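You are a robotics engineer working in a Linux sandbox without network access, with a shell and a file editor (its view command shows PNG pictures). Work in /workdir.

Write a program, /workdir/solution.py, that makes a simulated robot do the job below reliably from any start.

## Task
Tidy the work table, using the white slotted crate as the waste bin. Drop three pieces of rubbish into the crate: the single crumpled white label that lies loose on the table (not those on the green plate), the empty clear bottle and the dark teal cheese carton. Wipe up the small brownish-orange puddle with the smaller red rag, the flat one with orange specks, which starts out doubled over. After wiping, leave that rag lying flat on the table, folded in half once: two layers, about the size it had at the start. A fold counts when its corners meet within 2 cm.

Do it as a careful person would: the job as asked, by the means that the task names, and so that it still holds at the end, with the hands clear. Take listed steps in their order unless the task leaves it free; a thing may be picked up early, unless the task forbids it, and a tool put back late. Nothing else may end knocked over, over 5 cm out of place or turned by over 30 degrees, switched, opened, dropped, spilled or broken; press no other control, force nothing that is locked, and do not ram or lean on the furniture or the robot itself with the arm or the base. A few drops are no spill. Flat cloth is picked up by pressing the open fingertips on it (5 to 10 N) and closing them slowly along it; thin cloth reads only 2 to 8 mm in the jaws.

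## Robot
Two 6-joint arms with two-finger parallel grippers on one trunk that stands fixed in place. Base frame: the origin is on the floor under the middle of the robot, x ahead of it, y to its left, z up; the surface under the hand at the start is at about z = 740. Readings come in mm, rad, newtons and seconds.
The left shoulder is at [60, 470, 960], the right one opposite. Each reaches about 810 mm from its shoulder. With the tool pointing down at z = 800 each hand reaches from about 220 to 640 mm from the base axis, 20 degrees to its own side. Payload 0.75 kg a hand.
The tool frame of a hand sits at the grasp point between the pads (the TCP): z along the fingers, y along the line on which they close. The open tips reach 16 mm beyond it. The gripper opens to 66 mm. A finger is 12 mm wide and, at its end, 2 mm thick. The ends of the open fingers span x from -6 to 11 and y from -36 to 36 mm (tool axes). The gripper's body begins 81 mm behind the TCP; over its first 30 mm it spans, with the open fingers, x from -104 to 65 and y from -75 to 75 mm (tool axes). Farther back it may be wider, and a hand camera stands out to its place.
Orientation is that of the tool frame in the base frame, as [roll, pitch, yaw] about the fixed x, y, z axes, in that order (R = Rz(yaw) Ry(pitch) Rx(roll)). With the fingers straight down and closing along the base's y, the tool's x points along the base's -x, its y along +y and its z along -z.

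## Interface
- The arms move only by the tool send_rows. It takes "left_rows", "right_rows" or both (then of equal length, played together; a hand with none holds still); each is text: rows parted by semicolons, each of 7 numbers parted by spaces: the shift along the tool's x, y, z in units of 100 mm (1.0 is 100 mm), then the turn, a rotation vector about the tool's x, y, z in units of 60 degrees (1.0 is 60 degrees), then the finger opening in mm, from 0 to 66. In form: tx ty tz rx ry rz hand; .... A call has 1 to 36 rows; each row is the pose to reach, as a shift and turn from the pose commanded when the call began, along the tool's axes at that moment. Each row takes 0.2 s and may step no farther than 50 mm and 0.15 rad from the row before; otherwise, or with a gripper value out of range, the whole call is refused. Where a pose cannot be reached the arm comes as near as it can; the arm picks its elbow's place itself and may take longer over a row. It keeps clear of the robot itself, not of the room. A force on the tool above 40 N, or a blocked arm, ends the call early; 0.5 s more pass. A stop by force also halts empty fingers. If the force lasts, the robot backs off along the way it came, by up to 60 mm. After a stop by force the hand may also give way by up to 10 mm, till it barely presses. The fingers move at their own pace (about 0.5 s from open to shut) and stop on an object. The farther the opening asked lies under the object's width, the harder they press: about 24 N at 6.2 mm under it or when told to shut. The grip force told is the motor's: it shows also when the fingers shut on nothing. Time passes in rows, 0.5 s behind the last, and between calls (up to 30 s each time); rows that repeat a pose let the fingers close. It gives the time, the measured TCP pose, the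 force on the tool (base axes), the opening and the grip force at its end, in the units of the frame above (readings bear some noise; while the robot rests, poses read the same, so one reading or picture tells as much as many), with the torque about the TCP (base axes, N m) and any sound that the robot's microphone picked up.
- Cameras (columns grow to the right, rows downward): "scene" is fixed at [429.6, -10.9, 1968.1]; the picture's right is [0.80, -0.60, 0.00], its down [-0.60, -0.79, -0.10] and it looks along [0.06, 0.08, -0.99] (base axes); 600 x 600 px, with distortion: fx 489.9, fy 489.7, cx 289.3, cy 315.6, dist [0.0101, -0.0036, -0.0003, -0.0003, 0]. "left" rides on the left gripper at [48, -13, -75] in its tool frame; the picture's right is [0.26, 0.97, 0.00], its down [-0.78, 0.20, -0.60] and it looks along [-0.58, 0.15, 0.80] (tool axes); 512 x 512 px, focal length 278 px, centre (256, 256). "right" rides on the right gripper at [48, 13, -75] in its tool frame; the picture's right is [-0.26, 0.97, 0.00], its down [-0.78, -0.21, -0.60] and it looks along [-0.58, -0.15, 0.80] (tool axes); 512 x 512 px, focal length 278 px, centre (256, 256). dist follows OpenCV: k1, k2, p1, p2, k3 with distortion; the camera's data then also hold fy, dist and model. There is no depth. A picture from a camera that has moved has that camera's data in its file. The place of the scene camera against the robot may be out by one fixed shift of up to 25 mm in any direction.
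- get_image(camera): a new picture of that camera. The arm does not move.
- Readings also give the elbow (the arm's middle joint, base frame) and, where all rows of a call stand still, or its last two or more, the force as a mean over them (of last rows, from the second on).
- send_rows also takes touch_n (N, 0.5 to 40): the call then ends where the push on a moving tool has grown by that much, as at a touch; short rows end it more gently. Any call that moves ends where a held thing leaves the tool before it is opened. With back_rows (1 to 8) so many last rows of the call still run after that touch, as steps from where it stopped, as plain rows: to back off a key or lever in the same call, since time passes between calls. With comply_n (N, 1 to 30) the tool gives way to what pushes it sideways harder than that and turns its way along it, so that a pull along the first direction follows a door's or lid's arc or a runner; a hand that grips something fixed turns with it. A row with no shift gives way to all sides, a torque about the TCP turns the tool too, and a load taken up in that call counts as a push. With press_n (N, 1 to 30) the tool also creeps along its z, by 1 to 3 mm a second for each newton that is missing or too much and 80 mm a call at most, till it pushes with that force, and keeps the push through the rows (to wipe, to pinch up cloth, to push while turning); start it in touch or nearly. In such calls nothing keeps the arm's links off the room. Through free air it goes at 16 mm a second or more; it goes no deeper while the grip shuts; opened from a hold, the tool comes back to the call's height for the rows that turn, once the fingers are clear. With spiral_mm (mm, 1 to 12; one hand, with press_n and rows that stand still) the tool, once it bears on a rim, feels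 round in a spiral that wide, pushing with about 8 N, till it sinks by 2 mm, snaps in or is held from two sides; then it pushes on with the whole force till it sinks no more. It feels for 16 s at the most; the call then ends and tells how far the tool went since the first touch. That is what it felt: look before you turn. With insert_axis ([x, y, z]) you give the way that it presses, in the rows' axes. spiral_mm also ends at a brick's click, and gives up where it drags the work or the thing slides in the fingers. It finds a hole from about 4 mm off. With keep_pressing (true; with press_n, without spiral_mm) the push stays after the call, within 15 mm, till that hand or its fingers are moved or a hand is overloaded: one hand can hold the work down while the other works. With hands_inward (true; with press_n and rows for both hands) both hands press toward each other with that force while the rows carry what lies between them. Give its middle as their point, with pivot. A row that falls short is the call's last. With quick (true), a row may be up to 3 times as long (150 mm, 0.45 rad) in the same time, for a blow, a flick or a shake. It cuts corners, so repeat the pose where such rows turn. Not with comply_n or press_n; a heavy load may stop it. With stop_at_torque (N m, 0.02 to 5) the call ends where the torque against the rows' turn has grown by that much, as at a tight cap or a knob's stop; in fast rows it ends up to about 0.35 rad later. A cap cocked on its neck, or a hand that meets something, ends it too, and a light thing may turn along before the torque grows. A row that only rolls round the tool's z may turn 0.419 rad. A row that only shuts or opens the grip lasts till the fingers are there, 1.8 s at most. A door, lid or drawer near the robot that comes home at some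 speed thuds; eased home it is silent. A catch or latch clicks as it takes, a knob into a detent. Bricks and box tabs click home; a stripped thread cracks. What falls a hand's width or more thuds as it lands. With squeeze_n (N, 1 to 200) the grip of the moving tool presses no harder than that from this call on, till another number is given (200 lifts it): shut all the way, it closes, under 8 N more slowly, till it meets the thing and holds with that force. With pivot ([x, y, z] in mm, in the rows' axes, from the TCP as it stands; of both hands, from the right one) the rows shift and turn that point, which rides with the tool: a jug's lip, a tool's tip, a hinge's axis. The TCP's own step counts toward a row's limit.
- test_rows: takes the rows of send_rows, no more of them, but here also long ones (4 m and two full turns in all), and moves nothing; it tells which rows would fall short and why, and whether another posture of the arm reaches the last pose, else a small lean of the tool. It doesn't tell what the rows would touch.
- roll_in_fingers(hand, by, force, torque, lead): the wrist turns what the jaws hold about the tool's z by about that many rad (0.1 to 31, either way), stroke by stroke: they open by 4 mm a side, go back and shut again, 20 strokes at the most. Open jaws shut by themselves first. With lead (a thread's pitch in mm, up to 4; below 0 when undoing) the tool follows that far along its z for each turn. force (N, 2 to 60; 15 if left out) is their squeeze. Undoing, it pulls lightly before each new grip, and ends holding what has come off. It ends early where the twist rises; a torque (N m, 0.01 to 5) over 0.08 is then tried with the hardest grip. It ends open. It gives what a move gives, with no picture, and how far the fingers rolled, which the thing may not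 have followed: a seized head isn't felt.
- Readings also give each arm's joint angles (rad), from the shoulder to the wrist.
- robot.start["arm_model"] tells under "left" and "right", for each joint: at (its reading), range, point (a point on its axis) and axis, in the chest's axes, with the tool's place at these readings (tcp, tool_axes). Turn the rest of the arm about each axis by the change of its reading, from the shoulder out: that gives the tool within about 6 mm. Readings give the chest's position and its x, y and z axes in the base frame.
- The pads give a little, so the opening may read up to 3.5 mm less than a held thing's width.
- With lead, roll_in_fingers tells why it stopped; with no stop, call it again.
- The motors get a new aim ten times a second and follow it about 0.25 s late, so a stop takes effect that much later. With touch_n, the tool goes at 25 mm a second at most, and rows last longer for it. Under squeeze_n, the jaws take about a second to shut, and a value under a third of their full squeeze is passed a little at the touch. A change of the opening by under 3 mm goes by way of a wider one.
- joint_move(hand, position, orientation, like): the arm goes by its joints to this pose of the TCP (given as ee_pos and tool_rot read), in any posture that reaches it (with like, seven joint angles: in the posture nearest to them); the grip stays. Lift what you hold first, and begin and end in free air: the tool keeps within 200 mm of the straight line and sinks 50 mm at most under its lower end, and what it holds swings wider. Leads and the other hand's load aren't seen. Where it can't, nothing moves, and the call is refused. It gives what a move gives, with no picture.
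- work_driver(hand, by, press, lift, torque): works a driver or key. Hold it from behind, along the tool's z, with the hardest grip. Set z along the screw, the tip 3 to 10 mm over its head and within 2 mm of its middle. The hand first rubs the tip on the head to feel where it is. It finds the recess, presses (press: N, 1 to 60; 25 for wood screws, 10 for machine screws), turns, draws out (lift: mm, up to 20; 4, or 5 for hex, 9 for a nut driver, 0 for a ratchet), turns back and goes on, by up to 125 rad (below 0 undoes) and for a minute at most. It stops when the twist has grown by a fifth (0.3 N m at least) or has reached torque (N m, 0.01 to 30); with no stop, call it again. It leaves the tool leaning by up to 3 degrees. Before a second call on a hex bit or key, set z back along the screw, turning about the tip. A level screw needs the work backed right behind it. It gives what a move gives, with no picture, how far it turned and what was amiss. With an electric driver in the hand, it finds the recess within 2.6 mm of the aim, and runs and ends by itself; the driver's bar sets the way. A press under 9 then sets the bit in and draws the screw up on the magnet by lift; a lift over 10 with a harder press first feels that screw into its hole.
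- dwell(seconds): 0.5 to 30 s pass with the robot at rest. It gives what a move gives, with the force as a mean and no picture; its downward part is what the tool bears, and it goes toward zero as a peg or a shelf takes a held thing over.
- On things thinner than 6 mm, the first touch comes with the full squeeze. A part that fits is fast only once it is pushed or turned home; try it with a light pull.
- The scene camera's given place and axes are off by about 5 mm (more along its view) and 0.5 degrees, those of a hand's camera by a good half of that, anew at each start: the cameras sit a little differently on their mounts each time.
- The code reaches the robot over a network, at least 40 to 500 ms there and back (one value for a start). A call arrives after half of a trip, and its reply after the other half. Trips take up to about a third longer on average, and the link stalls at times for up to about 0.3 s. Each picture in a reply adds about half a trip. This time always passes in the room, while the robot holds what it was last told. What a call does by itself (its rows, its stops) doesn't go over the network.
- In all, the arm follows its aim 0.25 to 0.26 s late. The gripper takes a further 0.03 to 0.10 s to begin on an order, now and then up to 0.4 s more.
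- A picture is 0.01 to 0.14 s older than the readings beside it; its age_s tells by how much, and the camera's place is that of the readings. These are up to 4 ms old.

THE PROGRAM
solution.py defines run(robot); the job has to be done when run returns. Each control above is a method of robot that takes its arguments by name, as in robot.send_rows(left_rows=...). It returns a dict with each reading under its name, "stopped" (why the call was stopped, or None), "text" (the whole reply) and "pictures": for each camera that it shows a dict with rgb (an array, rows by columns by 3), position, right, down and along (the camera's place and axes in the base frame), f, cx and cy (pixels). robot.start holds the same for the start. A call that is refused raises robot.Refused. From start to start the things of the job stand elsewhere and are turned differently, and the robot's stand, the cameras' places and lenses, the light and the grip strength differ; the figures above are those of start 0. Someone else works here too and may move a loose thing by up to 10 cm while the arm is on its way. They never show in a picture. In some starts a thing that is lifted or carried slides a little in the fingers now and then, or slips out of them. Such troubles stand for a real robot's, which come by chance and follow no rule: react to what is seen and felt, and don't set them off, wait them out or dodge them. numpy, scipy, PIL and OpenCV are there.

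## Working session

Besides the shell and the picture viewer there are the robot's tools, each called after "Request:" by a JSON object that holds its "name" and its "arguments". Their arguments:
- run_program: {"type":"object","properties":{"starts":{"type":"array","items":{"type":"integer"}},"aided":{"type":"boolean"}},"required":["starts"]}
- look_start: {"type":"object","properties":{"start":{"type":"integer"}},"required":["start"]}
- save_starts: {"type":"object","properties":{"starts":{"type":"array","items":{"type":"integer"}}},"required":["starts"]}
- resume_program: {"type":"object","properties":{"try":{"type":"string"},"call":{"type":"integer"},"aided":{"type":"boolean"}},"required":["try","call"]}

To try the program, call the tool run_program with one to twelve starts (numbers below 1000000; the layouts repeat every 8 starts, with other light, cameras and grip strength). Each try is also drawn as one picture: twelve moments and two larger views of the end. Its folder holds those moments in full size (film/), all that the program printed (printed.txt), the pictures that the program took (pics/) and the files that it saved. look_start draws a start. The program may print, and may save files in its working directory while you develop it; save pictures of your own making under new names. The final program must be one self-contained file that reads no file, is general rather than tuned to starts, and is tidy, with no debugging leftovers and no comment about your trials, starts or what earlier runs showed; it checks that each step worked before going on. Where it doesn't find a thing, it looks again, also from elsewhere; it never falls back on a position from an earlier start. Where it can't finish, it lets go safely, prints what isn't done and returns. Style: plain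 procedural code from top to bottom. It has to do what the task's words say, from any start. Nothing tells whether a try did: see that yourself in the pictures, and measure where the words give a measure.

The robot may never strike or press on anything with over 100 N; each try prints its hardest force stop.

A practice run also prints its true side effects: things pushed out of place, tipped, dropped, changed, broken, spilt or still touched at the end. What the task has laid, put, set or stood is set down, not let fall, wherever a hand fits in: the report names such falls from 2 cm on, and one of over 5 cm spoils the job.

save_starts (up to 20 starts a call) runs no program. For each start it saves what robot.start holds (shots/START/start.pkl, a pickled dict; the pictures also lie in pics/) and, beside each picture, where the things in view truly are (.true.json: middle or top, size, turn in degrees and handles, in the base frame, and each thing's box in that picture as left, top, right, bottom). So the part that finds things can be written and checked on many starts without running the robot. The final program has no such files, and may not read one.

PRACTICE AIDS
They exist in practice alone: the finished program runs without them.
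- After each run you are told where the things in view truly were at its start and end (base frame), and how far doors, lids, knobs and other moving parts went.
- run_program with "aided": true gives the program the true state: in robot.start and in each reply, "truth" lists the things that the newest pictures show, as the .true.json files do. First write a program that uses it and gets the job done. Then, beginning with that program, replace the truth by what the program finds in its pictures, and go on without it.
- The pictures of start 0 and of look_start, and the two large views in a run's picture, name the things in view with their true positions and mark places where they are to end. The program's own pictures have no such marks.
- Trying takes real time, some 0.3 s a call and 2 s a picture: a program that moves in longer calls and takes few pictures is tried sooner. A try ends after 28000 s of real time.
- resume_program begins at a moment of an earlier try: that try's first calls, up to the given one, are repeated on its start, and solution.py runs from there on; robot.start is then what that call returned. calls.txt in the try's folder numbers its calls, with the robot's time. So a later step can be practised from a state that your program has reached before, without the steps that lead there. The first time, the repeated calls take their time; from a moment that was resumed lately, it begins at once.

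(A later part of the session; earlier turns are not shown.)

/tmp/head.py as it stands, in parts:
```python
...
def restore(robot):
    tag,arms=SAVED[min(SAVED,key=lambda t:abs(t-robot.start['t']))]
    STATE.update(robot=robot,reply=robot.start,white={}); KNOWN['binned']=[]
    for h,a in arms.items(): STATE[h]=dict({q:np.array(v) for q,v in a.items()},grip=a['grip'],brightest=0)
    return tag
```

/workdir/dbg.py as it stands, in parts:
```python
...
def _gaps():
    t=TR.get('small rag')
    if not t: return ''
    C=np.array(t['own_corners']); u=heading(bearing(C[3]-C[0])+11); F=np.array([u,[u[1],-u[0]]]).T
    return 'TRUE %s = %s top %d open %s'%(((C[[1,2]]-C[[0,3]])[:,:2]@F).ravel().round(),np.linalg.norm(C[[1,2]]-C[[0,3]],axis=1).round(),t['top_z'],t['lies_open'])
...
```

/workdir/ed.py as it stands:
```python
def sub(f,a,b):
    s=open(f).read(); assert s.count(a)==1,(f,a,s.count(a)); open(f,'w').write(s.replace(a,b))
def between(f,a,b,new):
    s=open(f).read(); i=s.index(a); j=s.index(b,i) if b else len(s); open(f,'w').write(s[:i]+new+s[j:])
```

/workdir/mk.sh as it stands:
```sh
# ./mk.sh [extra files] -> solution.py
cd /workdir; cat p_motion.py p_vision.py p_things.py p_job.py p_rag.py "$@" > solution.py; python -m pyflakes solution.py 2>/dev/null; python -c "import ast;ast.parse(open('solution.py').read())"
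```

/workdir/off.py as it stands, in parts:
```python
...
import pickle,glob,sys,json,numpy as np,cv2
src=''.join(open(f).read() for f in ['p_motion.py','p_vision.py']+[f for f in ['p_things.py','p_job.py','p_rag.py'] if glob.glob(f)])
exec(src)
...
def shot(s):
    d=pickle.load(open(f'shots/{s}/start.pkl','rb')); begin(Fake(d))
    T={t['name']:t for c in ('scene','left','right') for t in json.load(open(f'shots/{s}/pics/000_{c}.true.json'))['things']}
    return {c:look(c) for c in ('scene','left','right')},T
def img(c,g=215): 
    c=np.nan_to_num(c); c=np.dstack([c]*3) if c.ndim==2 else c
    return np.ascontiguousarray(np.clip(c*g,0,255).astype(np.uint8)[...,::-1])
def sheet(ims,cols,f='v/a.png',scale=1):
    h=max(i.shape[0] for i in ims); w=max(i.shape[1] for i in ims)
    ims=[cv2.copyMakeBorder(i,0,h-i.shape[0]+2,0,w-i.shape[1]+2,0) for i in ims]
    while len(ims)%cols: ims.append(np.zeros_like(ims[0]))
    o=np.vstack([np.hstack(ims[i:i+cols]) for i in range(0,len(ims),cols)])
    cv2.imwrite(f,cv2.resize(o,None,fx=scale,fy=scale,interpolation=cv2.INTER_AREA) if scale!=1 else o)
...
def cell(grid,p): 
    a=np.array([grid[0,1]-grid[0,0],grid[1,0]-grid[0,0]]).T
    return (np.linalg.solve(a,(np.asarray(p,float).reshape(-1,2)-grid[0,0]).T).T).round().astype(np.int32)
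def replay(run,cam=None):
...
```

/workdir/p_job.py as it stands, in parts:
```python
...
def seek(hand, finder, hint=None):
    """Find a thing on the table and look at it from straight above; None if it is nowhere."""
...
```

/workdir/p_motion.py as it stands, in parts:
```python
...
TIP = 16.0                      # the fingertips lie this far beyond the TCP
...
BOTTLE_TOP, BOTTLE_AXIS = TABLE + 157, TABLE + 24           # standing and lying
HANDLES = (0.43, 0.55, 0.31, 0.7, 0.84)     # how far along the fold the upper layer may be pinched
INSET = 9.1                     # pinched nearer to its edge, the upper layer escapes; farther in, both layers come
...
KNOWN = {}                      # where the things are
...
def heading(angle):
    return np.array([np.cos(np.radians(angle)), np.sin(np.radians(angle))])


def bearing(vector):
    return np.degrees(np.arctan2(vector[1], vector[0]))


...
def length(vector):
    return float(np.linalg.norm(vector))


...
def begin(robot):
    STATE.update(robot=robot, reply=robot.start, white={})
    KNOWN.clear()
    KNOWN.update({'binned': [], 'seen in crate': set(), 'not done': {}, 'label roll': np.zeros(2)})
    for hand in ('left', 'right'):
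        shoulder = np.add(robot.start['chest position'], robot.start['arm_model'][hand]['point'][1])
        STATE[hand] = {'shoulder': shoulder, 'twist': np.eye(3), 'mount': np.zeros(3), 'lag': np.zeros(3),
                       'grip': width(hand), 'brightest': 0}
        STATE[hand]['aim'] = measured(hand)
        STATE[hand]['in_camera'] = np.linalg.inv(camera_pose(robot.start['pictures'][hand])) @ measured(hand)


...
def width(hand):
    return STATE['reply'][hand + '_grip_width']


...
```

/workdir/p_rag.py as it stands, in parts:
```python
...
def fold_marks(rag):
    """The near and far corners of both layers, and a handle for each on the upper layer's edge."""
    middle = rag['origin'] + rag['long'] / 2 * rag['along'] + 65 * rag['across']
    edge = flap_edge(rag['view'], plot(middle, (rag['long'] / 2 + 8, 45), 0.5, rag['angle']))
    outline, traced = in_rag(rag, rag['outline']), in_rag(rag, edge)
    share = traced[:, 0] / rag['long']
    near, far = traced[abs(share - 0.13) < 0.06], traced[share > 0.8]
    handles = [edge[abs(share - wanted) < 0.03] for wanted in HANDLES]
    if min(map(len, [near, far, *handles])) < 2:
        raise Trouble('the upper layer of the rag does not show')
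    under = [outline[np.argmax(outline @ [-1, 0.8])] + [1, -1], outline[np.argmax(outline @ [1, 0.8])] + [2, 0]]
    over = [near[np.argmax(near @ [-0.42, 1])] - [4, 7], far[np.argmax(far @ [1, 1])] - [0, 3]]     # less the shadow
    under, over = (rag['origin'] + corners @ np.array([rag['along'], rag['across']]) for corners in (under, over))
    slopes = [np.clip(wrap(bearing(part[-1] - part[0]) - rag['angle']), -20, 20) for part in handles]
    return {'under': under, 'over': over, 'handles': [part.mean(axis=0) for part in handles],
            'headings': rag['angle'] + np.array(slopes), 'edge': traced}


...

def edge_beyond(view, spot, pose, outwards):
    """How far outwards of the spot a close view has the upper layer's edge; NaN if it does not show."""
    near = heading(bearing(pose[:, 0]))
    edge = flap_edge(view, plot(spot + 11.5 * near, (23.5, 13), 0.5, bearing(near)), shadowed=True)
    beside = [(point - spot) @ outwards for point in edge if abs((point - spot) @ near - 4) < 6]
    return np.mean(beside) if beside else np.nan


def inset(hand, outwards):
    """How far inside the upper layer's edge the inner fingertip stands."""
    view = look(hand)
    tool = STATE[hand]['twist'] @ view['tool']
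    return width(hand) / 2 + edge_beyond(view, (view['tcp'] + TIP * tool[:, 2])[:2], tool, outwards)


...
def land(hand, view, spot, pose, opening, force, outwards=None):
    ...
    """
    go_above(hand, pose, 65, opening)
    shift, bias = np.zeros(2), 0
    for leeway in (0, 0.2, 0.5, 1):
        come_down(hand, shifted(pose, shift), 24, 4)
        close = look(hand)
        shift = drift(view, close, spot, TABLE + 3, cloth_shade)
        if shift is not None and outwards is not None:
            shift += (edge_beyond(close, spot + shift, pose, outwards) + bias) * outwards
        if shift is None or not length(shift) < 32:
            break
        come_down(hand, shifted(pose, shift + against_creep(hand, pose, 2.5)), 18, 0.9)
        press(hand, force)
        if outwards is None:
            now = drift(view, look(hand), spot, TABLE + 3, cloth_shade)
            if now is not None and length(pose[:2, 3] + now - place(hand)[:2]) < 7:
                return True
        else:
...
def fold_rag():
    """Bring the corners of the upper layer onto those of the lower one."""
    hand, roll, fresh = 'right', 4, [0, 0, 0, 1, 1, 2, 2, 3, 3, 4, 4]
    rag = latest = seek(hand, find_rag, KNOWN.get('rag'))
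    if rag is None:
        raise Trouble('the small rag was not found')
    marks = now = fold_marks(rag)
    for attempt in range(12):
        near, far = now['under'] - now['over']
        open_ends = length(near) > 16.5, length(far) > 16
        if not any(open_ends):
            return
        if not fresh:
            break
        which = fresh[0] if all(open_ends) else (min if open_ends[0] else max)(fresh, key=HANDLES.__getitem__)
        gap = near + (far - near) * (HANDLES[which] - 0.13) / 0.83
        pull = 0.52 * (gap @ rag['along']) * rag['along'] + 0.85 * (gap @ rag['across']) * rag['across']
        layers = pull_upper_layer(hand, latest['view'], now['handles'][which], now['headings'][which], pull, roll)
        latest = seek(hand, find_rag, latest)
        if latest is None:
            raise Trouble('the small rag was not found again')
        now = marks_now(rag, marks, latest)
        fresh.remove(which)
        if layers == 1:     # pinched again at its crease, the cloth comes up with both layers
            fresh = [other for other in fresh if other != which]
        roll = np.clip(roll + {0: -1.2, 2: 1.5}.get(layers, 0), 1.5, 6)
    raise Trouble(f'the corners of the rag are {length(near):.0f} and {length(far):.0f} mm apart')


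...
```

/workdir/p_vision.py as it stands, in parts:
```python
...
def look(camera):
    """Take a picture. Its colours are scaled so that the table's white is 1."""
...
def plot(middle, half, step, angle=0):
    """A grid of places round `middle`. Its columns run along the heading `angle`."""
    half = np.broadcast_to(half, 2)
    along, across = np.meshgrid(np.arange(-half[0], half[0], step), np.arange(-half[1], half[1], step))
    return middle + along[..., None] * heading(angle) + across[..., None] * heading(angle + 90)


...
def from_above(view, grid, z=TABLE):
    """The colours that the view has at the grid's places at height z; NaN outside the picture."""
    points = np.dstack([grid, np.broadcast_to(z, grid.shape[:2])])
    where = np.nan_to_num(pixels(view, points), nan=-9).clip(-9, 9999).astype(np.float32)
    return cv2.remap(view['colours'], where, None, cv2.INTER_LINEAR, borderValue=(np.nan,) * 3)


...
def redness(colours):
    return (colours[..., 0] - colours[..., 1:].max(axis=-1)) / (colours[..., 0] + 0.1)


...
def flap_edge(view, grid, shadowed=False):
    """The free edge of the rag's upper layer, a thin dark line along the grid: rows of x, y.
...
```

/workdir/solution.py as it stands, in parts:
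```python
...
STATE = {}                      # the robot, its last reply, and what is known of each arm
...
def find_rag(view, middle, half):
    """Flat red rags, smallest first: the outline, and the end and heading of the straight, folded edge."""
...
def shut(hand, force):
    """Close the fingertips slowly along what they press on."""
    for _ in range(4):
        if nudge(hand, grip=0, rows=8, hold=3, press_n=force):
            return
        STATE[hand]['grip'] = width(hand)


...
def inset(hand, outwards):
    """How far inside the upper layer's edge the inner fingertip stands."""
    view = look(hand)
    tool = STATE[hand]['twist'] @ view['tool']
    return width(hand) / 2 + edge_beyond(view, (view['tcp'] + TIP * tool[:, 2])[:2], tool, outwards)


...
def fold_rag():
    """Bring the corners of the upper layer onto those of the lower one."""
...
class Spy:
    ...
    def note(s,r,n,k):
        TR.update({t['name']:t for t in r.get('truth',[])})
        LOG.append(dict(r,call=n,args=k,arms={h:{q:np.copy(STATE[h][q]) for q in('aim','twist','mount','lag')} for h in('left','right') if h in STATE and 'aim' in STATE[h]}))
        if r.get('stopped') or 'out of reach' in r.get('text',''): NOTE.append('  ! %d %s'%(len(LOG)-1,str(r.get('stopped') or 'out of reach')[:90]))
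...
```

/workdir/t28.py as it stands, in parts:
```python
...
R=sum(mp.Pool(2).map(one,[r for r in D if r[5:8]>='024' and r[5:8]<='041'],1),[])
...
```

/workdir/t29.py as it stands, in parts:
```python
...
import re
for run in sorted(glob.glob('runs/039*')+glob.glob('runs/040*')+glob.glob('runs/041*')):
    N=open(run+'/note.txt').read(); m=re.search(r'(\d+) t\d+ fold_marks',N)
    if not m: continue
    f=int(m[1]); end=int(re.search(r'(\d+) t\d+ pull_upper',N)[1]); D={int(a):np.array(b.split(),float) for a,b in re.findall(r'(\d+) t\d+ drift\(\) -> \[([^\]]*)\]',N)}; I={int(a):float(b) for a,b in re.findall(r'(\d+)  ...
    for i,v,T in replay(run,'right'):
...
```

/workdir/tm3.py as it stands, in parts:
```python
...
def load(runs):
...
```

```bash
cd /workdir && for f in motion vision things job rag; do cp p_$f.py old5_p_$f.py; done && python - <<'EOF'
from ed import *
sub('p_motion.py',"HANDLES = (0.43, 0.55, 0.31, 0.7, 0.84)     # how far along the fold the upper layer may be pinched",
 "HANDLES = (0.43, 0.55, 0.31, 0.7, 0.84, 0.11)       # how far along the fold the upper layer may be pinched")
sub('p_rag.py',"- rag['angle']), -20, 20) for part","- rag['angle']), -45, 20) for part")
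sub('p_rag.py',"""            shift += (edge_beyond(close, spot + shift, pose, outwards) + bias) * outwards
""","""            edge = edge_beyond(close, spot + shift, pose, outwards)
            shift += (bias + (edge if abs(edge) < 5 else 0)) * outwards     # a finger may hide the edge
""")
sub('p_rag.py',"""    hand, roll, fresh = 'right', 4, [0, 0, 0, 1, 1, 2, 2, 3, 3, 4, 4]
""","""    hand, roll, limit, fresh = 'right', 4, 16.5, [0, 0, 0, 1, 1, 2, 2, 3, 3, 4, 4, 5, 5, 5, 5]
""")
sub('p_rag.py',"open_ends = length(near) > 16.5, length(far) > 16\n","open_ends = length(near) > limit, length(far) > 16\n")
sub('p_rag.py',"""        gap = near + (far - near)""","""        if not open_ends[1]:        # a ridge has taken up the pull, and makes the near gap look smaller
            limit = 15
        gap = near + (far - near)""")
EOF
cat > x_ne.py <<'EOF'


def _run(robot):
    tag=restore(robot); KNOWN.update({'not done':{}}); look('right')
    c=np.array(TR['small rag']['centre'][:2])
    rag=seek('right',find_rag,dict(middle=c,z=743,angle=350,long=210)); print(tag,_gaps())
EOF
grep -n "fold_marks\|pull_upper" runs/041_start169/note.txt runs/039_start140/note.txt runs/040_start175/note.txt | cut -c1-150; for r in 041_start169 039_start140 040_start175; do f=$(grep fold_marks runs/$r/note.txt | cut -d' ' -f1); sed -n "$((f-3)),$((f+1))p" runs/$r/calls.txt | cut -c1-80; done
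```

```text
runs/041_start169/note.txt:12:40 t57 fold_marks() -> seen [22. 38.] TRUE [ 21.  -9.  14. -30.] = [23. 33.] top 751 open 0.69
runs/041_start169/note.txt:21:81 t113 pull_upper_layer(right) -> 1 TRUE [25.  5.  4. -2.] = [26.  6.] top 756 open 0.59
runs/041_start169/note.txt:33:135 t187 pull_upper_layer(right) -> None TRUE [23.  4.  4. -1.] = [23.  6.] top 755 open 0.59
runs/041_start169/note.txt:42:169 t241 pull_upper_layer(right) -> 2 TRUE [20.  4.  3. -0.] = [21.  5.] top 756 open 0.58
runs/041_start169/note.txt:49:187 t278 pull_upper_layer(right) -> 0 TRUE [20.  5.  3.  3.] = [20.  5.] top 756 open 0.57
runs/039_start140/note.txt:12:44 t60 fold_marks() -> seen [22. 34.] TRUE [ 21.  -8.  14. -30.] = [23. 34.] top 751 open 0.68
runs/039_start140/note.txt:19:87 t116 pull_upper_layer(right) -> 1 TRUE [23.  0.  3. -1.] = [24.  5.] top 754 open 0.6
runs/039_start140/note.txt:28:117 t166 pull_upper_layer(right) -> 0 TRUE [22.  3.  3. -1.] = [22.  5.] top 756 open 0.59
runs/039_start140/note.txt:35:135 t203 pull_upper_layer(right) -> 0 TRUE [21.  5.  3.  4.] = [22.  6.] top 755 open 0.58
runs/039_start140/note.txt:47:199 t285 pull_upper_layer(right) -> None TRUE [19.  5.  3.  4.] = [20.  6.] top 756 open 0.58
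runs/039_start140/note.txt:54:227 t328 pull_upper_layer(right) -> 1 TRUE [11. -1.  1.  4.] = [13.  6.] top 755 open 0.58
runs/040_start175/note.txt:50:156 t276 fold_marks() -> seen [21. 31.] TRUE [ 20. -10.  14. -30.] = [23. 33.] top 751 open 0.68
runs/040_start175/note.txt:55:176 t308 pull_upper_layer(right) -> 1 TRUE [22.  2.  9. -8.] = [22. 13.] top 754 open 0.61
runs/040_start175/note.txt:62:194 t347 pull_upper_layer(right) -> 0 TRUE [20.  6.  7. -4.] = [21.  9.] top 758 open 0.58
37 55.8 s send_rows
38 55.9 s get_image
39 56.8 s send_rows
40 56.9 s get_image
41 60.0 s send_rows
41 58.1 s send_rows
42 58.2 s get_image
43 59.8 s send_rows
44 59.9 s get_image
45 63.4 s send_rows
153 274.9 s send_rows
154 275.1 s get_image
155 276.1 s send_rows
156 276.3 s get_image
157 279.7 s send_rows
```

```bash
cd /workdir && cat > mkfold.py <<'EOF'
# usage: mkfold.py layers run:k ... -> solution.py that goes on with fold_rag after its first pull (which held `layers`)
from off import *
import re,base64,zlib,os
F={}
for a in sys.argv[2:]:
    run='runs/'+a.split(':')[0]; f=int(re.search(r'(\d+) t\d+ fold_marks',open(run+'/note.txt').read())[1])
    for i,v,T in replay(run,'right'):
        if i==f:
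            v={k:x for k,x in v.items() if k!='whole'}; m=find_rag(v,np.array(T['small rag']['centre'][:2]),235)[0]['middle']; v['colours']=np.float16(v['colours'])
            F[a]=base64.b64encode(zlib.compress(pickle.dumps((v,m,STATE['white']['right'])))).decode(); break
open('/tmp/x_fold.py','w').write('''

FIRST=%r
def _run(robot):
    import base64,zlib
    global seek,pull_upper_layer
    tag=restore(robot); KNOWN.update({'not done':{}})
    v,m,STATE['white']['right']=pickle.loads(zlib.decompress(base64.b64decode(FIRST[tag]))); v['colours']=np.float32(v['colours'])
    s,p=seek,pull_upper_layer
    def seek(*a):
        global seek; seek=s; return dict(find_rag(v,m,235)[0],view=v)
    def pull_upper_layer(*a):
        global pull_upper_layer; pull_upper_layer=p; return %s
    try: fold_rag()
    except Trouble as t: print('TROUBLE',t)
    print(tag,' '.join(n.split('->')[1].split('] w')[-1].strip().split('open')[0] +('|' if 'marks_now' in n else '') for n in NOTE if 'marks_now' in n or 'shut(' in n or 'inset(' in n))
'''%(F,sys.argv[1]))
os.system('python mkres.py /tmp/x_fold.py '+' '.join(sys.argv[2:]))
EOF
python mkfold.py 1 041_start169:82 039_start140:88 040_start175:177; ls -la solution.py
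```

```text
-rw-r--r-- 1 agent agent 1432043 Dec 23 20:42 solution.py
```

Request:
{"name": "resume_program", "arguments": {"try": "041_start169", "call": 82, "aided": true}}

```text
start 169: the program ran to its end; ended at 243 s after 91 calls; force stops 0; side effects: none; picture: runs/048_start169/film.png
truly, at the start (base frame, mm): crumpled label middle [360.0, 250.0, 742.0], its own corners [[342.0, 270.0, 740.0], [338.0, 233.0, 742.0], [378.0, 230.0, 742.0], [382.0, 266.0, 740.0]], 100% lying open; slotted crate middle [785.0, 295.0, 812.0], turned -91.0 degrees; empty bottle middle [426.0, 203.0, 817.0], turned -29.0 degrees; cheese carton middle [320.0, 150.0, 757.0], turned -90.0 degrees; small rag middle [380.0, 30.0, 742.0], its own corners [[278.0, 26.0, 740.0], [300.0, 30.0, 743.0], [465.0, -14.0, 744.0], [446.0, -42.0, 740.0]], 69% lying open; white work table top [587.0, -34.0, 740.0], turned -90.0 degrees; bottle cap middle [426.0, 203.0, 888.0], turned -29.0 degrees; glue cap middle [461.0, -221.0, 753.0], turned -57.0 degrees; paper label middle [526.0, -125.0, 750.0], its own corners [[505.0, -142.0, 756.0], [510.0, -103.0, 756.0], [548.0, -107.0, 746.0], [543.0, -147.0, 745.0]], 100% lying open; paper label middle [542.0, -92.0, 751.0], its own corners [[557.0, -115.0, 745.0], [565.0, -76.0, 748.0], [528.0, -70.0, 762.0], [518.0, -107.0, 753.0]], 100% lying open; paper label middle [540.0, -102.0, 751.0], its own corners [[516.0, -91.0, 761.0], [552.0, -76.0, 752.0], [566.0, -113.0, 746.0], [528.0, -127.0, 749.0]], 100% lying open; paper label middle [537.0, -156.0, 748.0], its own corners [[516.0, -138.0, 753.0], [520.0, -178.0, 753.0], [559.0, -174.0, 746.0], [554.0, -134.0, 743.0]], 100% lying open; paper label middle [545.0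, -169.0, 748.0], its own corners [[521.0, -154.0, 751.0], [531.0, -193.0, 753.0], [569.0, -183.0, 746.0], [559.0, -144.0, 745.0]], 100% lying open; paper label middle [554.0, -143.0, 745.0], its own corners [[566.0, -169.0, 744.0], [529.0, -155.0, 750.0], [543.0, -118.0, 746.0], [580.0, -132.0, 743.0]], 100% lying open; paper label middle [565.0, -113.0, 745.0], its own corners [[575.0, -139.0, 744.0], [591.0, -102.0, 744.0], [554.0, -87.0, 749.0], [539.0, -124.0, 748.0]], 100% lying open; paper label middle [581.0, -65.0, 750.0], its own corners [[608.0, -57.0, 750.0], [573.0, -39.0, 759.0], [554.0, -73.0, 751.0], [589.0, -91.0, 743.0]], 100% lying open
truly, at the end (base frame, mm): crumpled label middle [360.0, 250.0, 742.0], its own corners [[342.0, 270.0, 740.0], [338.0, 233.0, 742.0], [378.0, 230.0, 742.0], [382.0, 266.0, 740.0]], 100% lying open; slotted crate middle [785.0, 295.0, 812.0], turned -91.0 degrees; empty bottle middle [426.0, 203.0, 817.0], turned -29.0 degrees; cheese carton middle [320.0, 150.0, 757.0], turned -90.0 degrees; small rag middle [318.0, -178.0, 743.0], its own corners [[222.0, -200.0, 740.0], [237.0, -194.0, 746.0], [404.0, -222.0, 744.0], [401.0, -223.0, 740.0]], 60% lying open; white work table top [587.0, -34.0, 740.0], turned -90.0 degrees; glue cap middle [461.0, -221.0, 753.0], turned -57.0 degrees; paper label middle [526.0, -125.0, 750.0], its own corners [[505.0, -142.0, 756.0], [510.0, -103.0, 756.0], [548.0, -107.0, 746.0], [543.0, -147.0, 745.0]], 100% lying open; paper label middle [537.0, -156.0, 748.0], its own corners [[516.0, -138.0, 753.0], [520.0, -178.0, 753.0], [559.0, -174.0, 746.0], [554.0, -134.0, 743.0]], 100% lying open; paper label middle [545.0, -169.0, 748.0], its own corners [[521.0, -154.0, 751.0], [531.0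, -193.0, 753.0], [569.0, -183.0, 746.0], [559.0, -144.0, 745.0]], 100% lying open; paper label middle [540.0, -102.0, 751.0], its own corners [[516.0, -91.0, 761.0], [552.0, -76.0, 752.0], [566.0, -113.0, 746.0], [528.0, -127.0, 749.0]], 100% lying open; paper label middle [553.0, -182.0, 749.0], its own corners [[565.0, -157.0, 746.0], [528.0, -169.0, 752.0], [542.0, -206.0, 757.0], [578.0, -195.0, 746.0]], 100% lying open; paper label middle [542.0, -92.0, 751.0], its own corners [[557.0, -115.0, 745.0], [565.0, -76.0, 748.0], [528.0, -70.0, 762.0], [518.0, -107.0, 753.0]], 100% lying open; paper label middle [556.0, -187.0, 748.0], its own corners [[583.0, -194.0, 744.0], [562.0, -160.0, 743.0], [529.0, -181.0, 751.0], [551.0, -215.0, 753.0]], 100% lying open; paper label middle [554.0, -143.0, 745.0], its own corners [[566.0, -169.0, 744.0], [529.0, -155.0, 750.0], [543.0, -118.0, 746.0], [580.0, -132.0, 743.0]], 100% lying open; paper label middle [570.0, -171.0, 745.0], its own corners [[575.0, -199.0, 747.0], [598.0, -166.0, 743.0], [565.0, -143.0, 744.0], [543.0, -176.0, 749.0]], 100% lying open
041_start169:82 seen [22.  4.] TRUE [25.  5.  4. -2.] = [26.  6.] top 756 | 11.5 7.5 12.4 4.2 seen [19.  8.] TRUE [24.  6.  3. -1.] = [25.  5.] top 756 | 11.8 7.8 1.5 g 27.2 seen [12.  6.] TRUE [15. -5.  3. -1.] = [17.  5.] top 757 |
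TRUE [15. -5.  3. -1.] = [17.  5.] top 757 open 0.6 calls 92 cpu 8
```

Request:
{"name": "resume_program", "arguments": {"try": "040_start175", "call": 177, "aided": true}}

```text
start 175: the program ran to its end; ended at 396 s after 62 calls; force stops 0; side effects: none; picture: runs/049_start175/film.png
truly, at the start (base frame, mm): crumpled label middle [360.0, 200.0, 742.0], its own corners [[342.0, 220.0, 740.0], [338.0, 183.0, 742.0], [378.0, 180.0, 742.0], [382.0, 216.0, 740.0]], 100% lying open; slotted crate middle [760.0, 337.0, 812.0], turned -150.0 degrees; empty bottle middle [445.0, 132.0, 817.0], turned 116.0 degrees; cheese carton middle [320.0, 100.0, 757.0], turned -90.0 degrees; small rag middle [380.0, -20.0, 742.0], its own corners [[278.0, -24.0, 740.0], [300.0, -20.0, 743.0], [465.0, -64.0, 744.0], [446.0, -92.0, 740.0]], 69% lying open; white work table top [587.0, -84.0, 740.0], turned -90.0 degrees; bottle cap middle [445.0, 132.0, 888.0], turned 116.0 degrees; glue cap middle [461.0, -271.0, 753.0], turned -57.0 degrees; paper label middle [526.0, -175.0, 750.0], its own corners [[505.0, -192.0, 756.0], [510.0, -153.0, 756.0], [548.0, -157.0, 746.0], [543.0, -197.0, 745.0]], 100% lying open; paper label middle [542.0, -142.0, 751.0], its own corners [[557.0, -165.0, 745.0], [565.0, -126.0, 748.0], [528.0, -120.0, 762.0], [518.0, -157.0, 753.0]], 100% lying open; paper label middle [540.0, -152.0, 751.0], its own corners [[516.0, -141.0, 761.0], [552.0, -126.0, 752.0], [566.0, -163.0, 746.0], [528.0, -177.0, 749.0]], 100% lying open; paper label middle [537.0, -206.0, 748.0], its own corners [[516.0, -188.0, 753.0], [520.0, -228.0, 753.0], [559.0, -224.0, 746.0], [554.0, -184.0, 743.0]], 100% lying open; paper label middle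 [545.0, -219.0, 748.0], its own corners [[521.0, -204.0, 751.0], [531.0, -243.0, 753.0], [569.0, -233.0, 746.0], [559.0, -194.0, 745.0]], 100% lying open; paper label middle [554.0, -193.0, 745.0], its own corners [[566.0, -219.0, 744.0], [529.0, -205.0, 750.0], [543.0, -168.0, 746.0], [580.0, -182.0, 743.0]], 100% lying open; paper label middle [581.0, -115.0, 750.0], its own corners [[608.0, -107.0, 750.0], [573.0, -89.0, 759.0], [554.0, -123.0, 751.0], [589.0, -141.0, 743.0]], 100% lying open; paper label middle [567.0, -169.0, 746.0], its own corners [[545.0, -187.0, 746.0], [585.0, -191.0, 744.0], [589.0, -151.0, 745.0], [549.0, -148.0, 749.0]], 100% lying open
truly, at the end (base frame, mm): crumpled label middle [764.0, 351.0, 751.0], its own corners [[783.0, 343.0, 760.0], [770.0, 368.0, 750.0], [748.0, 354.0, 763.0], [759.0, 333.0, 745.0]], 58% lying open; slotted crate middle [760.0, 337.0, 812.0], turned -150.0 degrees; empty bottle middle [721.0, 312.0, 769.0], turned -97.0 degrees; cheese carton middle [785.0, 428.0, 762.0], turned -5.0 degrees; small rag middle [323.0, -228.0, 743.0], its own corners [[227.0, -250.0, 740.0], [241.0, -242.0, 741.0], [407.0, -273.0, 744.0], [404.0, -275.0, 740.0]], 60% lying open; white work table top [587.0, -84.0, 740.0], turned -90.0 degrees; glue cap middle [461.0, -271.0, 753.0], turned -57.0 degrees; paper label middle [526.0, -175.0, 750.0], its own corners [[505.0, -192.0, 756.0], [510.0, -153.0, 756.0], [548.0, -157.0, 746.0], [543.0, -197.0, 745.0]], 100% lying open; paper label middle [537.0, -206.0, 748.0], its own corners [[516.0, -188.0, 753.0], [520.0, -228.0, 753.0], [559.0, -224.0, 746.0], [554.0, -184.0, 743.0]], 100% lying open; paper label middle [545.0, -219.0, 748.0], its own corners [[521.0, -204.0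, 751.0], [531.0, -243.0, 753.0], [569.0, -233.0, 746.0], [559.0, -194.0, 745.0]], 100% lying open; paper label middle [540.0, -152.0, 751.0], its own corners [[516.0, -141.0, 761.0], [552.0, -126.0, 752.0], [566.0, -163.0, 746.0], [528.0, -177.0, 749.0]], 100% lying open; paper label middle [553.0, -232.0, 749.0], its own corners [[565.0, -207.0, 746.0], [528.0, -219.0, 752.0], [542.0, -256.0, 757.0], [578.0, -245.0, 746.0]], 100% lying open; paper label middle [542.0, -142.0, 751.0], its own corners [[557.0, -165.0, 745.0], [565.0, -126.0, 748.0], [528.0, -120.0, 762.0], [518.0, -157.0, 753.0]], 100% lying open; paper label middle [556.0, -237.0, 748.0], its own corners [[583.0, -244.0, 744.0], [562.0, -210.0, 743.0], [529.0, -231.0, 751.0], [551.0, -265.0, 753.0]], 100% lying open; paper label middle [554.0, -193.0, 745.0], its own corners [[566.0, -219.0, 744.0], [529.0, -205.0, 750.0], [543.0, -168.0, 746.0], [580.0, -182.0, 743.0]], 100% lying open; paper label middle [565.0, -163.0, 745.0], its own corners [[575.0, -189.0, 744.0], [591.0, -152.0, 744.0], [554.0, -137.0, 749.0], [539.0, -174.0, 748.0]], 100% lying open
040_start175:177 seen [21. 14.] TRUE [22.  2.  9. -8.] = [22. 13.] top 754 | 12.9 10.3 9.7 1.5 g 21.6 seen [13.  8.] TRUE [14. -7.  3. -2.] = [16.  5.] top 759 |
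TRUE [14. -7.  3. -2.] = [16.  5.] top 759 open 0.6 calls 63 cpu 4
```

```bash
cd /workdir && cat > t30.py <<'EOF'
# landings of the right hand: where the hand was at the hover, the run-in and the touch, against the rag's true corner
from off import *
import re
for run in sys.argv[1:]:
    L=pickle.load(open(run+'/log.pkl','rb')); N=open(run+'/note.txt').read()
    D={int(a):np.array(b.split(),float) for a,b in re.findall(r'(\d+) t\d+ drift\(\) -> \[([^\]]*)\]',N)}; I={int(a):float(b) for a,b in re.findall(r'(\d+) t\d+ inset\(right\) -> (\S+)',N)}
    T={}; P=None
    for i,r in enumerate(L):
        T.update({t['name']:t for t in r.get('truth',[])})
        if 'right_ee_pos' in r and r['call']=='send_rows':
            p=np.array(r['right_ee_pos'])
            if 'press_n' in r['args'] and P is not None and P[2]>768: print('      before press',P,'->',p)
            P=p; rot=r['right_tool_rot']
        if i in D: print(i,'hover',P,'drift',D[i],'c1',T['small rag']['own_corners'][1],np.degrees(rot).round())
        if i in I: print(i,'   landed',P,'inset',I[i],'c1',T['small rag']['own_corners'][1], 'rel',P[:2]-T['small rag']['own_corners'][1][:2])
EOF
python t30.py runs/048_start169 runs/049_start175
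```

```text
6 hover [ 258.4 -171.9  780.1] drift [-6. -1.] c1 [256.0, -187.0, 743.0] [177.   3. -46.]
      before press [ 250.4 -175.   772.8] -> [ 251.1 -174.2  762.8]
12    landed [ 252.5 -172.4  758.6] inset 11.5 c1 [257.0, -186.0, 743.0] rel [-4.5 13.6]
17 hover [ 251.7 -172.   781.4] drift [-6.5 -2. ] c1 [255.0, -188.0, 743.0] [177.   3. -46.]
      before press [ 248.7 -176.5  774.3] -> [ 249.5 -175.9  763.8]
23    landed [ 251.  -174.   758.7] inset 7.5 c1 [256.0, -186.0, 742.0] rel [-5. 12.]
28 hover [ 250.2 -174.8  779.1] drift [-7. -3.] c1 [253.0, -189.0, 743.0] [177.   3. -46.]
      before press [ 248.9 -176.9  775. ] -> [ 249.7 -175.8  764.7]
34    landed [ 250.9 -174.2  758.9] inset 12.4 c1 [254.0, -188.0, 743.0] rel [-3.1 13.8]
39 hover [ 249.3 -175.7  778.9] drift [-9.  -3.5] c1 [252.0, -191.0, 743.0] [177.   3. -46.]
      before press [ 248.7 -175.4  773.3] -> [ 249.8 -174.1  763.9]
45    landed [ 250.7 -172.9  758.7] inset 4.2 c1 [253.0, -190.0, 743.0] rel [-2.3 17.1]
56 hover [ 252.2 -178.4  781. ] drift [-5. -3.] c1 [251.0, -194.0, 743.0] [177.   7. -46.]
      before press [ 246.9 -183.5  773.7] -> [ 247.5 -182.4  763.5]
66    landed [ 248.7 -180.7  758.9] inset 11.8 c1 [252.0, -192.0, 743.0] rel [-3.3 11.3]
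71 hover [ 247.  -181.5  780.5] drift [-7. -4.] c1 [249.0, -195.0, 743.0] [177.   7. -46.]
      before press [ 242.9 -184.9  774.2] -> [ 243.7 -184.2  764. ]
77    landed [ 245.1 -182.7  758.7] inset 7.8 c1 [250.0, -194.0, 743.0] rel [-4.9 11.3]
6 hover [ 254.7 -243.6  783.2] drift [-5.   5.5] c1 [252.0, -247.0, 743.0] [176.   6. -43.]
      before press [ 249.3 -236.2  772.8] -> [ 250.8 -236.2  763.5]
18    landed [ 251.8 -234.7  758.4] inset 12.9 c1 [253.0, -246.0, 743.0] rel [-1.2 11.3]
23 hover [ 251.1 -237.8  782.2] drift [-5.  6.] c1 [250.0, -247.0, 743.0] [176.   6. -43.]
      before press [ 245.7 -238.1  773.6] -> [ 246.4 -237.4  764.6]
35    landed [ 248.  -235.7  758.4] inset 10.3 c1 [252.0, -246.0, 743.0] rel [-4.  10.3]
41 hover [ 248.1 -237.3  780.4] drift [-5.5  6.5] c1 [249.0, -247.0, 743.0] [176.   6. -43.]
      before press [ 245.3 -239.7  773.5] -> [ 247.1 -239.4  764. ]
49    landed [ 248.1 -237.7  758.1] inset 9.7 c1 [250.0, -245.0, 743.0] rel [-1.9  7.3]
```

```bash
cd /workdir && cat > iv.py <<'EOF'
# usage: iv.py run... -> close-ups at each inset reading with the traced edge (outwards = up)
from off import *
import re
ims=[]
for run in sys.argv[1:]:
    N=open(run+'/note.txt').read(); I={int(a):float(b) for a,b in re.findall(r'(\d+) t\d+ inset\(right\) -> (\S+)',N)}
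    for i,v,T in replay(run,'right'):
        if i not in I: continue
        A=STATE['right']['twist']@v['tool']; spot=(v['tcp']+TIP*A[:,2])[:2]; near=heading(bearing(A[:,0]))
        g=plot(spot+8*near,(32,24),.25,bearing(near)); C=from_above(dict(v,colours=v['whole']),g,743); R=np.nan_to_num(C[...,0]); med=np.nanmedian(R[redness(C)>.4]); im=img(np.dstack([(R/med-.55)/.8]*3),255); im[~(redness(C)>.2)]//=np.uint8([1,2,4])
        e=flap_edge(v,plot(spot+11.5*near,(23.5,13),.5,bearing(near)),shadowed=True)
        for p in cell(g,e)[::4]: cv2.circle(im,tuple(p),0,(0,0,255),-1)
        cv2.circle(im,tuple(cell(g,spot)[0]),2,(0,255,0),-1)
        ims.append(tag(im,'%s:%d %.1f'%(run[-3:],i,I[i])))
sheet(ims,5)
EOF
python iv.py runs/048_start169 runs/049_start175 runs/047_start140
```

```text
(no output)
```

View /workdir/v/a.png

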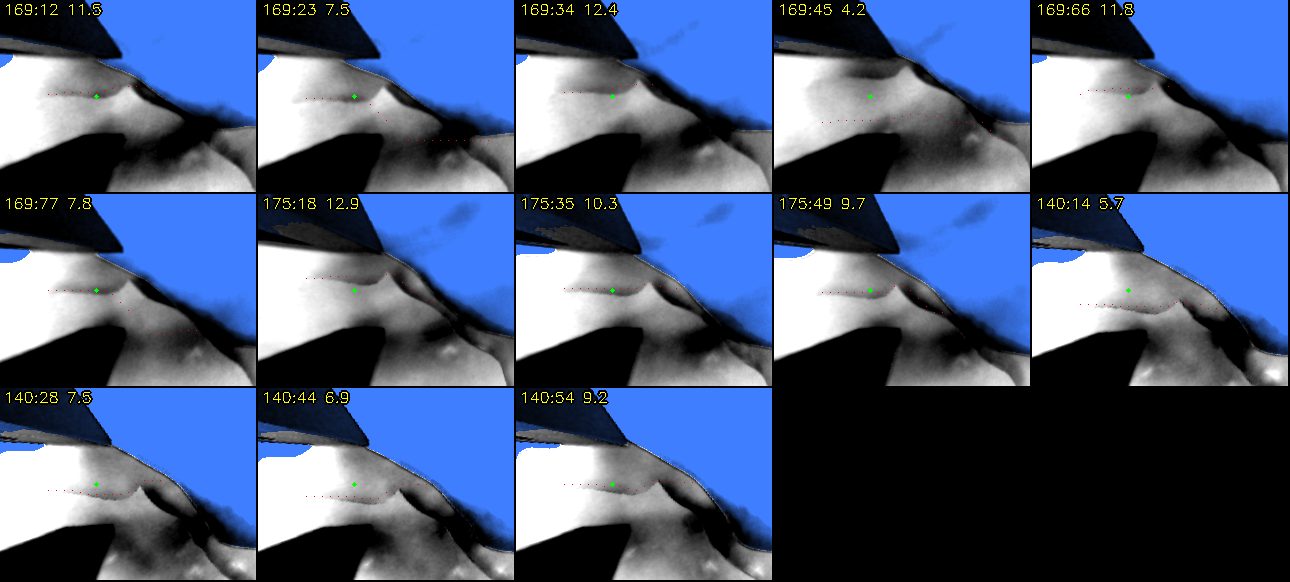

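```bash
cd /workdir && cat > t31.py <<'EOF'
# inset readings with other trace windows
from off import *
import re,os
def eb(view,spot,pose,outwards,lo,hi,mid,half):
    near = heading(bearing(pose[:, 0]))
    edge = flap_edge(view, plot(spot + (lo+hi)/2 * near, ((hi-lo)/2, 13), 0.5, bearing(near)), shadowed=True)
    beside = [(point - spot) @ outwards for point in edge if abs((point - spot) @ near - mid) < half]
    return np.mean(beside) if beside else np.nan
V=[(-12,35,4,6),(-14,20,4,6),(-14,14,4,6),(-14,10,4,6),(-14,10,0,6),(-14,6,-1,6)]
if not os.path.exists('t31.pkl'):
    C=[]
    for run in ['runs/048_start169','runs/049_start175','runs/047_start140']+sorted(glob.glob('runs/039*')+glob.glob('runs/040*')+glob.glob('runs/041*')):
        N=open(run+'/note.txt').read(); I={int(a):float(b) for a,b in re.findall(r'(\d+) t\d+ inset\(right\) -> (\S+)',N)}; e=int(re.search(r'(\d+) t\d+ pull_upper',N)[1])
        for i,v,T in replay(run,'right'):
            if i in I: v.pop('whole'); C.append((run[5:],i,i<=e and run[5:8]<'042',I[i],v,{k:x for k,x in STATE['right'].items() if k!='brightest'},width('right'),bearing(np.subtract(*np.array(T['small rag']['own_corners'])[[3,0]]))))
    pickle.dump(C,open('t31.pkl','wb'))
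C=pickle.load(open('t31.pkl','rb')); shot(0); E=[]
for run,i,first,I,v,arm,w,a in C:
    STATE['right']=arm; A=arm['twist']@v['tool']; spot=(v['tcp']+TIP*A[:,2])[:2]; o=A[:2,1]*np.sign(A[:2,1]@heading(a-90))
    r=np.array([w/2+eb(v,spot,A,o,*x) for x in V])
    if first: E.append(r-r[0])
    if run[:3]>'041' or first and abs(r-r[0]).max()>1.5: print(run,i,first,I,r)
print(len(E),np.nanmean(E,0),np.nanstd(E,0))
EOF
python t31.py
```

```text
048_start169 12 False 11.5 [11.6 11.6 11.6 11.5 11.1 10.2]
048_start169 23 False 7.5 [ 7.5  7.4 10.5 10.5 10.   9.8]
048_start169 34 False 12.4 [12.4 12.4 12.4 12.  12.  11.9]
048_start169 45 False 4.2 [4.2 4.1 4.3 4.2 3.9 3.8]
048_start169 66 False 11.8 [11.9 11.9 11.9 11.4 11.7 11.2]
048_start169 77 False 7.8 [ 7.8  7.9 10.8 10.8 10.4  9.7]
049_start175 18 False 12.9 [12.9 12.9 12.9 13.  12.8 12.8]
049_start175 35 False 10.3 [10.4 10.3 10.3 10.5 10.1 10.1]
049_start175 49 False 9.7 [9.7 9.7 9.7 9.8 9.3 9.1]
047_start140 14 False 5.7 [5.7 5.7 5.7 5.6 5.8 5.9]
047_start140 28 False 7.5 [7.6 7.8 7.8 7.7 7.7 7.8]
047_start140 44 False 6.9 [6.9 6.7 6.7 6.6 6.4 6.4]
047_start140 54 False 9.2 [9.3 9.1 9.  8.9 9.  9.1]
041_start170 84 True 11.0 [11.  11.1  4.5  4.5  4.9  9.2]
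33 [ 0.  -0.  -0.2 -0.2 -0.5 -0.4] [0.  0.  1.1 1.1 1.  0.4]
```

```bash
cd /workdir && python - <<'EOF'
from ed import *
between('p_rag.py','def edge_beyond','def inset','''def edge_beyond(view, spot, pose, outwards):
    """How far outwards of the spot a close view has the upper layer's edge; NaN if it does not show.

    A corner may lead a long trace astray, and a shadow a short one: the middle one of three counts.
    """
    near, readings = heading(bearing(pose[:, 0])), []
    for half in (23.5, 13, 9):
        edge = flap_edge(view, plot(spot + (half - 12) * near, (half, 13), 0.5, bearing(near)), shadowed=True)
        beside = [(point - spot) @ outwards for point in edge if abs((point - spot) @ near - 4) < 6]
        readings.append(np.mean(beside) if beside else np.nan)
    return np.median(readings)


''')
sub('t31.py',"r=np.array([w/2+eb(v,spot,A,o,*x) for x in V])","r=np.array([w/2+eb(v,spot,A,o,*x) for x in V[:1]]+[w/2+edge_beyond(v,spot,A,o)])")
sub('t31.py',"first and abs(r-r[0]).max()>1.5","abs(r-r[0]).max()>.7")
EOF
python t31.py
```

```text
048_start169 12 False 11.5 [11.6 11.6]
048_start169 23 False 7.5 [7.5 9.9]
048_start169 34 False 12.4 [12.4 12.4]
048_start169 45 False 4.2 [4.2 4.2]
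048_start169 66 False 11.8 [11.9 11.9]
048_start169 77 False 7.8 [ 7.8 10.3]
049_start175 18 False 12.9 [12.9 12.9]
049_start175 35 False 10.3 [10.4 10.3]
049_start175 49 False 9.7 [9.7 9.7]
047_start140 14 False 5.7 [5.7 5.7]
047_start140 28 False 7.5 [7.6 7.6]
047_start140 44 False 6.9 [6.9 6.8]
047_start140 54 False 9.2 [9.3 9.2]
041_start169 95 False 7.8 [7.8 8.7]
041_start169 119 False 5.9 [ 5.9 10.1]
041_start169 149 False 5.9 [5.9 8.9]
041_start169 162 False 8.0 [ 8.  10.9]
041_start170 84 True 11.0 [11.   9.8]
33 [ 0.  -0.1] [0.  0.2]
```

```bash
cd /workdir && cat x_dbl.py
```

```text
_pull=pull_upper_layer; _n=[0]
def pull_upper_layer(hand, view, handle, angle, pull, roll):
    global INSET
    _n[0]+=1; INSET=11.6 if _n[0]==1 else 9.1
    return _pull(hand, view, handle, angle, pull, 2.5 if _n[0]==1 else roll)
```

```bash
cd /workdir && sed -i 's/INSET=11.6 if/INSET=13.2 if/; s/pull, 2.5 if/pull, 1.0 if/' x_dbl.py && ./mk.sh dbg.py x_dbl.py x_rag.py && tail -15 solution.py
```

```text
_pull=pull_upper_layer; _n=[0]
def pull_upper_layer(hand, view, handle, angle, pull, roll):
    global INSET
    _n[0]+=1; INSET=13.2 if _n[0]==1 else 9.1
    return _pull(hand, view, handle, angle, pull, 1.0 if _n[0]==1 else roll)


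def _run(robot):
    begin(robot); park('left')
    try:
        wipe_puddle(); fold_rag()
    except Trouble as t: print('TROUBLE',t)
    print(' '.join(n.split('->')[1].split('TRUE')[0].split('] w')[-1].strip() +('|' if 'pull_upper' in n else '') for n in NOTE if 'pull_upper' in n or 'shut(' in n or 'inset(' in n))
```

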